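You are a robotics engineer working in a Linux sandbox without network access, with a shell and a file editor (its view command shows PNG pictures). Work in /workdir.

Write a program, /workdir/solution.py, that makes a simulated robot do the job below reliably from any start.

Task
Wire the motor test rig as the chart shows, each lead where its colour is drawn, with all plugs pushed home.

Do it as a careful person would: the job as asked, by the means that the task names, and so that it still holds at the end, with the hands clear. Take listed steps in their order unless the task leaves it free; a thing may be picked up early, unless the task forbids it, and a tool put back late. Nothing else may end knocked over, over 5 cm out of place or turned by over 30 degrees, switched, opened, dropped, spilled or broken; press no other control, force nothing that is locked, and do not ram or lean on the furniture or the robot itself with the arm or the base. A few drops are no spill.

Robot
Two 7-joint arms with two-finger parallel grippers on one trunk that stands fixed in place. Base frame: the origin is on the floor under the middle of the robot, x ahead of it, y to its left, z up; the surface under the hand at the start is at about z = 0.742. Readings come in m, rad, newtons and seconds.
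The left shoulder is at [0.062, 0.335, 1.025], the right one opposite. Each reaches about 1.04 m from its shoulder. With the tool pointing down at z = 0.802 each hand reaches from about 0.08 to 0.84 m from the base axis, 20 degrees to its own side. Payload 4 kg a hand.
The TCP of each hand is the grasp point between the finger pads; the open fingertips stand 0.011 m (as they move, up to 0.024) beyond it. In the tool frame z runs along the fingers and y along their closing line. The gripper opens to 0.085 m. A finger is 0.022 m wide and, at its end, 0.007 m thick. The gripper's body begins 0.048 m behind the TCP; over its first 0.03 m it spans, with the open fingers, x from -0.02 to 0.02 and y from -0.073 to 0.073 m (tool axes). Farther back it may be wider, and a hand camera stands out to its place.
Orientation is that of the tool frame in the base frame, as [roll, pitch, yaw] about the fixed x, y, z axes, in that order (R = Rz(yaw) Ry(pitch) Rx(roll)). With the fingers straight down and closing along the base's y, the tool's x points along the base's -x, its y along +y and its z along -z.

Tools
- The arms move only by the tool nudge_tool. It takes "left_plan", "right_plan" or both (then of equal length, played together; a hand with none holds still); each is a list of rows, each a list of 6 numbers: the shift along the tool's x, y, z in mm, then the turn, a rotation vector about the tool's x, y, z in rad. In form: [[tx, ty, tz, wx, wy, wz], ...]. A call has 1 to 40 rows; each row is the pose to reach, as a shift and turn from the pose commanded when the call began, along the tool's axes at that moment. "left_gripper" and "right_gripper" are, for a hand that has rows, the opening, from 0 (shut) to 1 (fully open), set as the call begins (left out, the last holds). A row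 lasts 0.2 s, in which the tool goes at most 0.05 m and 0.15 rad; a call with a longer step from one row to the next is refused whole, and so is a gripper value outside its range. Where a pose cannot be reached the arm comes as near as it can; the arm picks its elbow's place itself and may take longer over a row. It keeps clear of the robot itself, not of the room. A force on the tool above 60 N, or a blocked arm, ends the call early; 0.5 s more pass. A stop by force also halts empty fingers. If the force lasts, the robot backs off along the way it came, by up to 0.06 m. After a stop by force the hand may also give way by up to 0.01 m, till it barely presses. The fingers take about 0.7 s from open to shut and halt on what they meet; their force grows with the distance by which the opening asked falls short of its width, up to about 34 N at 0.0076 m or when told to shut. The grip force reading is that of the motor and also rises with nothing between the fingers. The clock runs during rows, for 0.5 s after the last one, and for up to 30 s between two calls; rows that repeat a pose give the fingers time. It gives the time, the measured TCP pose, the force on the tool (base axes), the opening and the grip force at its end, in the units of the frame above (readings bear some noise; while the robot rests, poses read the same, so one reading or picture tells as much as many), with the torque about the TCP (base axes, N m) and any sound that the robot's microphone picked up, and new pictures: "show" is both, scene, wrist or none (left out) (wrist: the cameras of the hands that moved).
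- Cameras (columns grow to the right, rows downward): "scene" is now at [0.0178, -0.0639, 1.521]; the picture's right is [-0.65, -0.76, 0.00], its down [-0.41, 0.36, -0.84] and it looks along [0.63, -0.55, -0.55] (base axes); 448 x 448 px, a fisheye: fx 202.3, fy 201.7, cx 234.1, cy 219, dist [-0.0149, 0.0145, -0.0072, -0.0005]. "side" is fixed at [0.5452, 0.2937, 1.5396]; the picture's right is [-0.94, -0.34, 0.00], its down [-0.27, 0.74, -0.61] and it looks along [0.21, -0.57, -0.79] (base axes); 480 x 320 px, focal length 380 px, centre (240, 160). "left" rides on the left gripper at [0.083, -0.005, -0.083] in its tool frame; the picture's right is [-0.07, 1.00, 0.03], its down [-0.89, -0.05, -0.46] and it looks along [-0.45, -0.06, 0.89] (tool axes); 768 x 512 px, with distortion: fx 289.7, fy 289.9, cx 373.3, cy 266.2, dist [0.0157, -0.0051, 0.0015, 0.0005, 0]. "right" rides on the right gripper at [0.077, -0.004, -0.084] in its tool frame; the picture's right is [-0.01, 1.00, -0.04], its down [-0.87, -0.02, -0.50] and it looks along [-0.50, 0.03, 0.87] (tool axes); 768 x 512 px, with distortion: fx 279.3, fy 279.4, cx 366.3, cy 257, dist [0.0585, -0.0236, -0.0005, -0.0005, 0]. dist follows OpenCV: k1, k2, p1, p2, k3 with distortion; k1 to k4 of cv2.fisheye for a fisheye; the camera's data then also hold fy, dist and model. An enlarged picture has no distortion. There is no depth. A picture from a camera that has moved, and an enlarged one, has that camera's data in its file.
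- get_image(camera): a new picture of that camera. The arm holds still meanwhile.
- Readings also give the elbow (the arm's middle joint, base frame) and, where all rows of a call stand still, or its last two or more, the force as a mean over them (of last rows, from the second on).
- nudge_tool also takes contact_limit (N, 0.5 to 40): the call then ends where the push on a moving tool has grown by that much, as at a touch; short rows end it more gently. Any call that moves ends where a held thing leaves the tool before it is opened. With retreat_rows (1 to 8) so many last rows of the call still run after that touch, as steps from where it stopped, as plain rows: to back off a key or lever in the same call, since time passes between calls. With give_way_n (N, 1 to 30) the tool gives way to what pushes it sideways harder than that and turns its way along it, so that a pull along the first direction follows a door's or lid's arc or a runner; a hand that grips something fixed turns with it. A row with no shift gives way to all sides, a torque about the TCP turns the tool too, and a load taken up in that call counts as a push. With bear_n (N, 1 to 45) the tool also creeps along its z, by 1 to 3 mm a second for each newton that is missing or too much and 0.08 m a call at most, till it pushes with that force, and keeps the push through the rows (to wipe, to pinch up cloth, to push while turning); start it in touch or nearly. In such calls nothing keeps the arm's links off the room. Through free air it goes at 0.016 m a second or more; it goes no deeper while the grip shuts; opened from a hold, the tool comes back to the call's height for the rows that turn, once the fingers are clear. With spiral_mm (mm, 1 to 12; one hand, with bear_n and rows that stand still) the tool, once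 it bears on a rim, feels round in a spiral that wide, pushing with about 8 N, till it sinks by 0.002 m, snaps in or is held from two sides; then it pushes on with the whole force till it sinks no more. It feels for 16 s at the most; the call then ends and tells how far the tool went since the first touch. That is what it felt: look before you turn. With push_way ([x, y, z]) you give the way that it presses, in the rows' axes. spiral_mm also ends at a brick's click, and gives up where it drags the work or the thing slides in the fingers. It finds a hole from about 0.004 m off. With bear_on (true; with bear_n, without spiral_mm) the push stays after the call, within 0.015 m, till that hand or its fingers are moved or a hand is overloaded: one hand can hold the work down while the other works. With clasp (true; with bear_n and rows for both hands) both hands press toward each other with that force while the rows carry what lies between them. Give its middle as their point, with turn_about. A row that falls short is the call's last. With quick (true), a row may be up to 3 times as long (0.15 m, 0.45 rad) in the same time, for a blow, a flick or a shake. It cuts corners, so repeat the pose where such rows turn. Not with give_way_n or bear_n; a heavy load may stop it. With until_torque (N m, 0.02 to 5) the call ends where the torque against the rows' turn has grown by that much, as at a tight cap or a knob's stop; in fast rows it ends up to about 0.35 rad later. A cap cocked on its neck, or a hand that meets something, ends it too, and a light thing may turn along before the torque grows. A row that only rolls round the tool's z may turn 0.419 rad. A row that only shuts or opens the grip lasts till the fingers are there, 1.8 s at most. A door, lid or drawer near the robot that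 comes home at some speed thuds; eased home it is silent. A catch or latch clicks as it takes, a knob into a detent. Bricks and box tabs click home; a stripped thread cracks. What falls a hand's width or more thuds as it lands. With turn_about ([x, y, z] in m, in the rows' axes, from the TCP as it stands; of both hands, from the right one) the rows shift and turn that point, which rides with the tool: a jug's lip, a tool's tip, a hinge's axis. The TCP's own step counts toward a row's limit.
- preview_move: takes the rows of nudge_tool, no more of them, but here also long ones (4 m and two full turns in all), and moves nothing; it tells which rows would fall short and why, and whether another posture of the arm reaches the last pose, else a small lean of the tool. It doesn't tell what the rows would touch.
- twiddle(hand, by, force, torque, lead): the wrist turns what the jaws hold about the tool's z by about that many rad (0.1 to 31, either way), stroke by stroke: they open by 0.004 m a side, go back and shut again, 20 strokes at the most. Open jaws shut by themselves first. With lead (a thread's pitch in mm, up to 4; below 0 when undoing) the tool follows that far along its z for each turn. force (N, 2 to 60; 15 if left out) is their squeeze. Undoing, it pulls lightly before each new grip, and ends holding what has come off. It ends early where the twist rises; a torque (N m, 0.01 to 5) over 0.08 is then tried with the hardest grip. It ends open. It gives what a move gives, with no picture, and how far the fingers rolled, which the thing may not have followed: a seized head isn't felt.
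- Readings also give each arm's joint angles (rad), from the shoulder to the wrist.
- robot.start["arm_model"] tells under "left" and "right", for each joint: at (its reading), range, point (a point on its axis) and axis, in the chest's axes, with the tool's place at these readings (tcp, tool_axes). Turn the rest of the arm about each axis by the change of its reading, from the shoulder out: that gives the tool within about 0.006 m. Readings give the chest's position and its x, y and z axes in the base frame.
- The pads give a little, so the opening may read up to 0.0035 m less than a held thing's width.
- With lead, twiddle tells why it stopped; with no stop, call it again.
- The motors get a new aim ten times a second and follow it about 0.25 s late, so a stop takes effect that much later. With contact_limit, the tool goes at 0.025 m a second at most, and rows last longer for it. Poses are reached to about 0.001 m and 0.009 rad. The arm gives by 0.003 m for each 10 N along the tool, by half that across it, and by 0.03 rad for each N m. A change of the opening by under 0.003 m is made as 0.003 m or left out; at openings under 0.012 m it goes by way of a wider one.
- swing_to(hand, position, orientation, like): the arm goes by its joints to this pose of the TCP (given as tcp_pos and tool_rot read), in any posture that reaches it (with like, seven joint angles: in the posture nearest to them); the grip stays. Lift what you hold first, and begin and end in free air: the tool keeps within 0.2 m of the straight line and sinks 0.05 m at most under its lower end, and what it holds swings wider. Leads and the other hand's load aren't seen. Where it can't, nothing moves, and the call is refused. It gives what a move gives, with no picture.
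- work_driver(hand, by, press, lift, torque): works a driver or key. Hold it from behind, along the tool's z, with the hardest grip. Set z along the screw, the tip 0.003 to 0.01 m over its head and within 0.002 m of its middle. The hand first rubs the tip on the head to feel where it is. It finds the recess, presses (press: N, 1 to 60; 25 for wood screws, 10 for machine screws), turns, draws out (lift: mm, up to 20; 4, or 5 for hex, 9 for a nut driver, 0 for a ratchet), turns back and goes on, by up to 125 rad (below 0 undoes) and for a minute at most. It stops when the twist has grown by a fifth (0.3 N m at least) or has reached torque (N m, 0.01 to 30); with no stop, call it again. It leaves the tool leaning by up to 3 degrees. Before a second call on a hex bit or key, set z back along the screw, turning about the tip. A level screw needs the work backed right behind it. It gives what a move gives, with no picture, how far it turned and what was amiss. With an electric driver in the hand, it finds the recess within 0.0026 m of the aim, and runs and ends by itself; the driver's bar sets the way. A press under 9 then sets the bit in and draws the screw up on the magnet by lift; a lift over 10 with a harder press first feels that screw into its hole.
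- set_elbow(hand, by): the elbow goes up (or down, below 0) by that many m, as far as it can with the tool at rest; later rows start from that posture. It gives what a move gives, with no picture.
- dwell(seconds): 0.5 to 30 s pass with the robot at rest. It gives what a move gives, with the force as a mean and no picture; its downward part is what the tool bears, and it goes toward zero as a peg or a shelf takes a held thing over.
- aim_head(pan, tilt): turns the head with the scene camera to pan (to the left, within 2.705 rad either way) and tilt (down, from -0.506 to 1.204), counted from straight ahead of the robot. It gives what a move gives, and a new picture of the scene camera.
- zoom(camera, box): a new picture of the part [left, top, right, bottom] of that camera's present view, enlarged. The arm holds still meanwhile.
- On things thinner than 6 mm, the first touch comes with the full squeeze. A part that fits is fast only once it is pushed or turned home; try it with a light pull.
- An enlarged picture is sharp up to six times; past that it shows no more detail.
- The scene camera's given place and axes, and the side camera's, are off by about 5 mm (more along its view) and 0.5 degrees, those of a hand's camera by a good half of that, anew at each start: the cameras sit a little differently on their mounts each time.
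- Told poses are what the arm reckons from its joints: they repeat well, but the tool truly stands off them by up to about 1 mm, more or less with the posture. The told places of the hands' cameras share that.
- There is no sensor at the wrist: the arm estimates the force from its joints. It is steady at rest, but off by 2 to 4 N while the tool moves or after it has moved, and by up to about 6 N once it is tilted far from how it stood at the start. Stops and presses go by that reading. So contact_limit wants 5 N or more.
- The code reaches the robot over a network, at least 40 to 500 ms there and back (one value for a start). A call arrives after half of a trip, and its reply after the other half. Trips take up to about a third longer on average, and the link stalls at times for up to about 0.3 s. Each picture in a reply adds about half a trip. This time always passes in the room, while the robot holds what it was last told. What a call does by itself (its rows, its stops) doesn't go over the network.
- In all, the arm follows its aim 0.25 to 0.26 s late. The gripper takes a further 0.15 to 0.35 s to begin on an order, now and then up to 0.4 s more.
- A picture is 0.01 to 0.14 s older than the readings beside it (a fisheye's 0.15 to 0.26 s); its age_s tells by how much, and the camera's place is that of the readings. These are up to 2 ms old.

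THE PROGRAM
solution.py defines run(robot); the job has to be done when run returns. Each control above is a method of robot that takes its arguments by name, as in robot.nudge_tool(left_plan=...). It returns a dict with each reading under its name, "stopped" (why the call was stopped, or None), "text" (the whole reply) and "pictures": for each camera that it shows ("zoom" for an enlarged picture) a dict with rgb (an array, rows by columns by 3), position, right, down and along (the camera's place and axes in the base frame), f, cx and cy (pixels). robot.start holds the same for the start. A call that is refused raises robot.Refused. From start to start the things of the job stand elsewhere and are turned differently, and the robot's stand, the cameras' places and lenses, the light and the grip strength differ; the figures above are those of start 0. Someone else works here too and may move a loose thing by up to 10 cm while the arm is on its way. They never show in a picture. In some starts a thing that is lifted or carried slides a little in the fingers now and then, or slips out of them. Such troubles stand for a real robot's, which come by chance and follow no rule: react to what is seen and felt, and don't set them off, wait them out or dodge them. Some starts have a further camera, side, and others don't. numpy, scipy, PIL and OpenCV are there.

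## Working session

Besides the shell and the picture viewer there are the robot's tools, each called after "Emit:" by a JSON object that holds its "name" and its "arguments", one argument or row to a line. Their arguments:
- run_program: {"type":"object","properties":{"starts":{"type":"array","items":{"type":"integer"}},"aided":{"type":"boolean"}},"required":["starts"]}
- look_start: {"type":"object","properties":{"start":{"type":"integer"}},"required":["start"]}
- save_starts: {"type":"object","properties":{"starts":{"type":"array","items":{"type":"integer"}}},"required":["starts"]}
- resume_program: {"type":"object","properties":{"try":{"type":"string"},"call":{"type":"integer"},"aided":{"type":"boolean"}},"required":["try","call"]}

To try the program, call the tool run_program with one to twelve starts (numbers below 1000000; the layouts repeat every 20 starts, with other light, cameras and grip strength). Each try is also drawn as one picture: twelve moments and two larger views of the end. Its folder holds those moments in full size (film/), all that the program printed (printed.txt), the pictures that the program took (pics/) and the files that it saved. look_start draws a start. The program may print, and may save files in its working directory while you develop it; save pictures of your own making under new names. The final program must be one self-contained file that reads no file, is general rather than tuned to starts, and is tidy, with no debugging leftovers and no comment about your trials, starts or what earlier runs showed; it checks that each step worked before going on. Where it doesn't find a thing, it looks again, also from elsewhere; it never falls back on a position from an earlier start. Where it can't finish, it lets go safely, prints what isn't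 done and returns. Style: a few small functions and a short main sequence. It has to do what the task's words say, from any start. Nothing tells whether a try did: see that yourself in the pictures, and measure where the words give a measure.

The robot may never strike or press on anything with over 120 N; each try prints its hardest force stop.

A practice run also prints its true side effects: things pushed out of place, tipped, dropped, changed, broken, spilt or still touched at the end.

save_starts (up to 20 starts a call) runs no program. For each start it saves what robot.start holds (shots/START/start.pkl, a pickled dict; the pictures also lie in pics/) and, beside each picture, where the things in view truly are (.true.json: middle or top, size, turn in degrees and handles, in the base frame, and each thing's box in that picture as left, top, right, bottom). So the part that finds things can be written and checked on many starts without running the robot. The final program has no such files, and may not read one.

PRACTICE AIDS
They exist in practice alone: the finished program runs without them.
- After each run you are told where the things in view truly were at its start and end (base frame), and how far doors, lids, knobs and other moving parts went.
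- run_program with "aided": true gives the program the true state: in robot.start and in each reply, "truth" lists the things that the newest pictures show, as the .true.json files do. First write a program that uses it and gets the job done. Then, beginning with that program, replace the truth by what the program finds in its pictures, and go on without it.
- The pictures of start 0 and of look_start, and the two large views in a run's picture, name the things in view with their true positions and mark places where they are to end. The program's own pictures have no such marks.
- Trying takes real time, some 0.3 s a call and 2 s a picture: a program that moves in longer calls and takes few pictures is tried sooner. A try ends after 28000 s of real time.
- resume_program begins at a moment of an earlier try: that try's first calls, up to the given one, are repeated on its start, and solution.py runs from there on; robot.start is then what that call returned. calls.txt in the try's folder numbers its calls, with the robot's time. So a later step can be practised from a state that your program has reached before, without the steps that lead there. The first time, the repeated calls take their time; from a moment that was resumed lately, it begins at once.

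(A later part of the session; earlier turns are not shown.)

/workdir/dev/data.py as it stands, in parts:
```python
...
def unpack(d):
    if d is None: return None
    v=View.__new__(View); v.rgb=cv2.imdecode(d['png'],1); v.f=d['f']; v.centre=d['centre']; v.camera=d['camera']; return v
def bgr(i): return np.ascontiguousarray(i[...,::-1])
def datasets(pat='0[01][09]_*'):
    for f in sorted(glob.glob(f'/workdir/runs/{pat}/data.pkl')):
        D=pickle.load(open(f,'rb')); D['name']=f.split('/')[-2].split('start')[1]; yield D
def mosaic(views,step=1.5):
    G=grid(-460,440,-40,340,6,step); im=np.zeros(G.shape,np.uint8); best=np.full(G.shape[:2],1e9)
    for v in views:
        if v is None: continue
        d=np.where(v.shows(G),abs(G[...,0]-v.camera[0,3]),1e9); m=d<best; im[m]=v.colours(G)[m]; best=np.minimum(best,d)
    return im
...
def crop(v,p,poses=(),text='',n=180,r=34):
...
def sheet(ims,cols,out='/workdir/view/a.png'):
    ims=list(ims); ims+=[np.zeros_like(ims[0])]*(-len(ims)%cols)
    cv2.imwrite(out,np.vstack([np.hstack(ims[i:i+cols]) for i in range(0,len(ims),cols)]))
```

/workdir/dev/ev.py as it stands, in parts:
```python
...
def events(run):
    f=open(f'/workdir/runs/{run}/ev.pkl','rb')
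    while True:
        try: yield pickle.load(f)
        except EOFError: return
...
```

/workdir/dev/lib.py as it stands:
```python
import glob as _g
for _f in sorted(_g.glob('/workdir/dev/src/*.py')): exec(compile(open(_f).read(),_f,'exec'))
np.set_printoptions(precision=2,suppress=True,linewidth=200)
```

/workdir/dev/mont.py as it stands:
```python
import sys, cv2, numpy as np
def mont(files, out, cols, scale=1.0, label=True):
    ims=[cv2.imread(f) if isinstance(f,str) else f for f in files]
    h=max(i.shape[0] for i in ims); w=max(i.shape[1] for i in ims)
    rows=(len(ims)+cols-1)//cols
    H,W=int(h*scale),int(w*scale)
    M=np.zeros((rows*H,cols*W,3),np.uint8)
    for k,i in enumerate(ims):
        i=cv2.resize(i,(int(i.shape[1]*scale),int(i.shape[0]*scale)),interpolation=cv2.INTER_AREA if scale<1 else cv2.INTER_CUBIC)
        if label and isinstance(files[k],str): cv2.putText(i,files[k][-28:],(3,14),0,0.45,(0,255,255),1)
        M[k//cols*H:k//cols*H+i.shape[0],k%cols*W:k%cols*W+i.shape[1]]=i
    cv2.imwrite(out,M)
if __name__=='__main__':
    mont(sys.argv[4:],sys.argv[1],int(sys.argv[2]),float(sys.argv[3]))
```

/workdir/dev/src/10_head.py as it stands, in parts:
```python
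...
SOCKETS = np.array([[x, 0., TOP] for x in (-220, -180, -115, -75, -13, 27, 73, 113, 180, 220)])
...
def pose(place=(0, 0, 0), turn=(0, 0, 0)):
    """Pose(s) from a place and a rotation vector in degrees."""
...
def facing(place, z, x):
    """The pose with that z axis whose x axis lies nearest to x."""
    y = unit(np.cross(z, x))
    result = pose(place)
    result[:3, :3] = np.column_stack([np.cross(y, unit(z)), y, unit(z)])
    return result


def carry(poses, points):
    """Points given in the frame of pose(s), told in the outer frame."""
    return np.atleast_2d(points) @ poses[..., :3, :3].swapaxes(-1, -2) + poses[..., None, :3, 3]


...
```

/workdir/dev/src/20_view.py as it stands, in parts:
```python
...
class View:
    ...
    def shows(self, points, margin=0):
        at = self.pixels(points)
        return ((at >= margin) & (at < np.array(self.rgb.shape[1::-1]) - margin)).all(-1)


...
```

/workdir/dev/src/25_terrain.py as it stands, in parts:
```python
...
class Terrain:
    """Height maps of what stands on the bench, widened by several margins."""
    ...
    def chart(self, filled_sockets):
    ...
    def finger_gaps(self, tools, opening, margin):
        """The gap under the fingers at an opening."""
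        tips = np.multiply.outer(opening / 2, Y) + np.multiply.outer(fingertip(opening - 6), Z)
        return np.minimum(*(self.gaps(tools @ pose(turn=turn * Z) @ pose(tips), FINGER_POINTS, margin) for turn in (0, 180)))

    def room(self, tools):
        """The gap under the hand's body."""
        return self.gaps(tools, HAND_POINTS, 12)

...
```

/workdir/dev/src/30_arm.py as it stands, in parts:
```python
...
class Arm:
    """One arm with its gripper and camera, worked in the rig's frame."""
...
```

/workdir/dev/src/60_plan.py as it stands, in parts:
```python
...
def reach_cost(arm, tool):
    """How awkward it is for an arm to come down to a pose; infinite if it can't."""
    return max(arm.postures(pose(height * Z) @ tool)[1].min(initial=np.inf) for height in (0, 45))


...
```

```bash
cd /workdir/dev; cat > t13.py <<'E'
from data import *
import types
T=Terrain()
for D in datasets():
    n=D['name']
    robot=types.SimpleNamespace(start=pickle.load(open(f'/workdir/shots/{n}/start.pkl','rb')))
    a=Arm(robot,'left' if n=='4' else 'right',T); a.rig=D['rig']
    if n not in ('0','4','3','8','16'): continue
    print(n,a.rig[:3,3],np.degrees(np.arctan2(a.rig[1,0],a.rig[0,0])).round(), carry(np.linalg.inv(a.rig),a.shoulder))
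    for slant in (-90,-70):
        for turn in (-90,-60,-40,40,60,90):
            row=[]
            for s in range(10):
                T.chart(set(range(10))-{s})
                best=np.inf; ok=' '
                for roll in (90,-90):
                    held=pose([0,0,18])@pose(turn=slant*Y)@pose(8*Z,roll*Z)
                    tool=pose(SOCKETS[s]+15*Z,turn*Z)@facing(0*Z,-Z,Y)@np.linalg.inv(held)
                    c=reach_cost(a,tool)
                    if c<best: best=c; ok=' ' if T.finger_gaps(tool,18,1)>2 and T.room(tool)>5 else 'x'
                row.append(f'{best:4.1f}{ok}')
            print(slant,f'{turn:4d}',' '.join(row))
E
python3 t13.py; for r in 0 15 3; do grep INSPECT ../runs/012_start$r/log.txt | python3 -c "
import sys,re,numpy as np
z=[float(m[1].split()[2]) for l in sys.stdin if (m:=re.search(r'at \[(.*?)\]',l)) and float(l.split()[5])>0.6]; print(np.percentile(z,[10,30,50,70]))"; done
```

```text
0 [ 562.68 -256.5   742.59] -94.0 [[ 114.43 -495.28  282.21]]
-90  -90  0.0   0.0   0.7   1.2   1.9   inf   inf   inf   inf   inf 
-90  -60  1.4x  2.1x  2.2x  2.0x  1.9x  1.6x  1.3x  1.0x  0.2x  0.0 
-90  -40  0.6x  0.7x  0.7x  0.6x  0.2x  0.0x  0.0x  0.0x  0.0x  0.0 
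-90   40  0.5x  0.2x  0.0x  0.0x  0.0x  0.0x  0.0x  0.0x  0.0x  0.1x
-90   60  0.0   0.0x  0.0x  0.0x  0.0x  0.0x  0.5x  0.9x  1.5x  1.7x
-90   90  0.0   0.0   0.7   1.2   1.9   inf   inf   inf   inf   inf 
-70  -90  0.0   0.3   1.3   1.8   inf   inf   inf   inf   inf   inf 
-70  -60  1.4x  1.8   inf   inf   inf   inf   inf   1.7   0.9x  0.3 
-70  -40  0.9x  1.1x  1.2x  1.2x  0.9x  0.6x  0.1x  0.0x  0.0x  0.0 
-70   40  0.0x  0.0x  0.0x  0.0x  0.0x  0.0x  0.0x  0.0x  0.4x  0.7x
-70   60  0.0   0.0x  0.0   0.0x  0.0   0.6x  1.2   1.6x  inf   inf 
-70   90  0.0   0.3   1.3   1.8   inf   inf   inf   inf   inf   inf 
16 [ 622.08 -294.35  744.96] -93.0 [[  65.22 -559.74  279.74]]
-90  -90  0.0   0.0   0.6   1.0   1.6   2.0   2.3   1.9   1.3   0.9 
-90  -60  1.0x  1.0x  0.9x  0.9x  0.6x  0.4x  0.0x  0.0x  0.0x  0.0 
-90  -40  0.0x  0.0x  0.0x  0.0x  0.0x  0.0x  0.0x  0.0x  0.0x  0.0 
-90   40  0.1x  0.0x  0.0x  0.0x  0.0x  0.0x  0.0x  0.0x  0.0x  0.0x
-90   60  0.0   0.0x  0.0x  0.0x  0.0x  0.0x  0.2x  0.5x  0.8x  0.9x
-90   90  0.0   0.0   0.6   1.0   1.6   2.0   2.3   1.9   1.3   0.9 
-70  -90  0.0   0.2   1.0   1.4   1.9   inf   inf   inf   1.6   1.3 
-70  -60  0.8x  1.1   1.3x  1.3   1.1x  0.9   0.5x  0.1   0.0x  0.0 
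-70  -40  0.0x  0.0x  0.0x  0.0x  0.0x  0.0x  0.0x  0.0x  0.0x  0.0 
-70   40  0.0x  0.0x  0.0x  0.0x  0.0x  0.0x  0.0x  0.0x  0.0x  0.0x
-70   60  0.0   0.0x  0.0   0.0x  0.0   0.2x  0.7   1.0x  1.3   1.3x
-70   90  0.0   0.2   1.0   1.4   1.9   inf   inf   inf   1.6   1.3 
3 [ 594.57 -337.68  735.28] -96.0 [[  51.22 -532.24  289.62]]
-90  -90  0.0   0.2   1.0   1.4   2.0   2.6   2.6   2.1   1.4   1.0 
-90  -60  1.4x  1.4x  1.4x  1.2x  0.9x  0.6x  0.2x  0.0x  0.0x  0.0 
-90  -40  0.1x  0.0x  0.0x  0.0x  0.0x  0.0x  0.0x  0.0x  0.0x  0.0 
-90   40  0.1x  0.0x  0.0x  0.0x  0.0x  0.0x  0.0x  0.0x  0.0x  0.0x
-90   60  0.0   0.0x  0.0x  0.0x  0.0x  0.2x  0.6x  0.9x  1.2x  1.4x
-90   90  0.0   0.2   1.0   1.4   2.0   2.6   2.6   2.1   1.4   1.0 
-70  -90  0.2   0.7   1.5   inf   inf   inf   inf   inf   inf   1.5 
-70  -60  1.3x  1.6   1.8x  1.8   1.5x  1.2   0.8x  0.4   0.0x  0.0 
-70  -40  0.5x  0.5x  0.4x  0.2x  0.0x  0.0x  0.0x  0.0x  0.0x  0.0 
-70   40  0.0x  0.0x  0.0x  0.0x  0.0x  0.0x  0.0x  0.0x  0.2x  0.4x
-70   60  0.0   0.0x  0.0   0.0x  0.3   0.8x  1.2   1.5x  1.8   1.8x
-70   90  0.2   0.7   1.5   inf   inf   inf   inf   inf   inf   1.5 
4 [593.53 219.64 743.81] -50.0 [[-429.35 -336.1   281.09]]
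-90  -90  1.9   1.2   0.2   0.0   0.0   0.0   0.0   0.0   0.0   0.0 
-90  -60  0.0x  0.0x  0.0x  0.0x  0.1x  0.3x  1.0x  inf   inf   inf 
-90  -40  0.0x  0.1x  0.1x  0.1x  0.1x  0.1x  0.0x  0.0x  0.0x  0.0x
-90   40  inf   inf   inf   inf   3.0x  1.9x  1.1x  0.4x  0.0x  0.0x
-90   60  inf   inf   inf   inf   1.1x  0.5x  0.0x  0.0x  0.0x  0.0x
-90   90  1.9   1.2   0.2   0.0   0.0   0.0   0.0   0.0   0.0   0.0 
-70  -90  inf   inf   0.9   0.1   0.0   0.0   0.0   0.0   0.0   0.0 
-70  -60  0.0x  0.0   0.0x  0.0   0.0x  0.0   0.0x  0.3   inf   inf 
-70  -40  0.0x  0.0x  0.0x  0.0x  0.0x  0.0x  0.0x  0.0x  0.0x  0.0x
-70   40  inf   inf   inf   inf   inf   inf   1.2x  0.5x  0.0x  0.0x
-70   60  inf   inf   inf   inf   1.7   1.0x  0.1   0.0x  0.0   0.0x
-70   90  inf   inf   0.9   0.1   0.0   0.0   0.0   0.0   0.0   0.0 
8 [ 579.46 -389.15  745.52] -102.0 [[  50.86 -520.11  279.28]]
-90  -90  0.0   0.5   1.2   1.7   inf   inf   inf   inf   1.6   1.2 
-90  -60  1.7x  1.7x  1.6x  1.5x  1.2x  0.9x  0.4x  0.0x  0.0x  0.0 
-90  -40  0.3x  0.3x  0.1x  0.0x  0.0x  0.0x  0.0x  0.0x  0.0x  0.0 
-90   40  0.1x  0.0x  0.0x  0.0x  0.0x  0.0x  0.0x  0.0x  0.0x  0.1x
-90   60  0.0   0.0x  0.0x  0.0x  0.0x  0.4x  0.8x  1.2x  1.5x  1.6x
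-90   90  0.0   0.5   1.2   1.7   inf   inf   inf   inf   1.6   1.2 
-70  -90  0.4   0.9   1.8   inf   inf   inf   inf   inf   inf   1.7 
-70  -60  1.6x  1.9   inf   inf   1.8x  1.5   1.0x  0.6   0.0x  0.0 
-70  -40  0.7x  0.8x  0.6x  0.4x  0.0x  0.0x  0.0x  0.0x  0.0x  0.0 
-70   40  0.0x  0.0x  0.0x  0.0x  0.0x  0.0x  0.0x  0.0x  0.5x  0.7x
-70   60  0.0   0.0x  0.0   0.0x  0.6   1.0x  1.5   1.8x  inf   inf 
-70   90  0.4   0.9   1.8   inf   inf   inf   inf   inf   inf   1.7 
[4.3  4.87 6.4  7.83]
[6.24 7.28 8.   8.48]
[3.59 4.41 4.95 5.4 ]
```

```bash
cd /workdir/dev; cat > s.py <<'E'
from ev import *
r=sys.argv[1]; socks=eval(sys.argv[2]); n0,n1=eval(sys.argv[3])
T=[]
for s in socks:
  C=[]
  for e in events(r):
    if n0<=e['n']<=n1 and e['kind'] in('survey','inspect'):
        for d in e['views']:
            v=unpack(d); p=SOCKETS[s]+10*Z
            if v.shows(p,30): C.append(crop(v,p,[],f"{s} n{e['n']}",250,45))
  T+=C[:: max(1,len(C)//6)][:6]; T+=[T[0]*0]*(-len(T)%6)
sheet(T,6)
E
python3 s.py 012_start15 "[7,0]" "(150,900)"; cat > m.py <<'E'
from ev import *
T=[]
for r in sys.argv[1].split(','):
  for e in events(r):
    if e['kind']=='survey':
        im=bgr(mosaic([unpack(d) for d in e['views']],1.2)[::-1]); cv2.putText(im,f"{r} {e['n']}",(4,16),0,0.5,(255,255,255)); T.append(im)
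sheet(T[-8:],2,'/workdir/view/b.png')
E
sed -i 's/d=np.where(v.shows(G),abs(G\[...,0\]-v.camera\[0,3\]),1e9)/d=np.where(v.shows(G),np.linalg.norm(v.pixels(G)-np.array(v.rgb.shape[1::-1])\/2,axis=-1),1e9)/' data.py; python3 m.py 012_start15,012_start3
```

```text
(no output)
```

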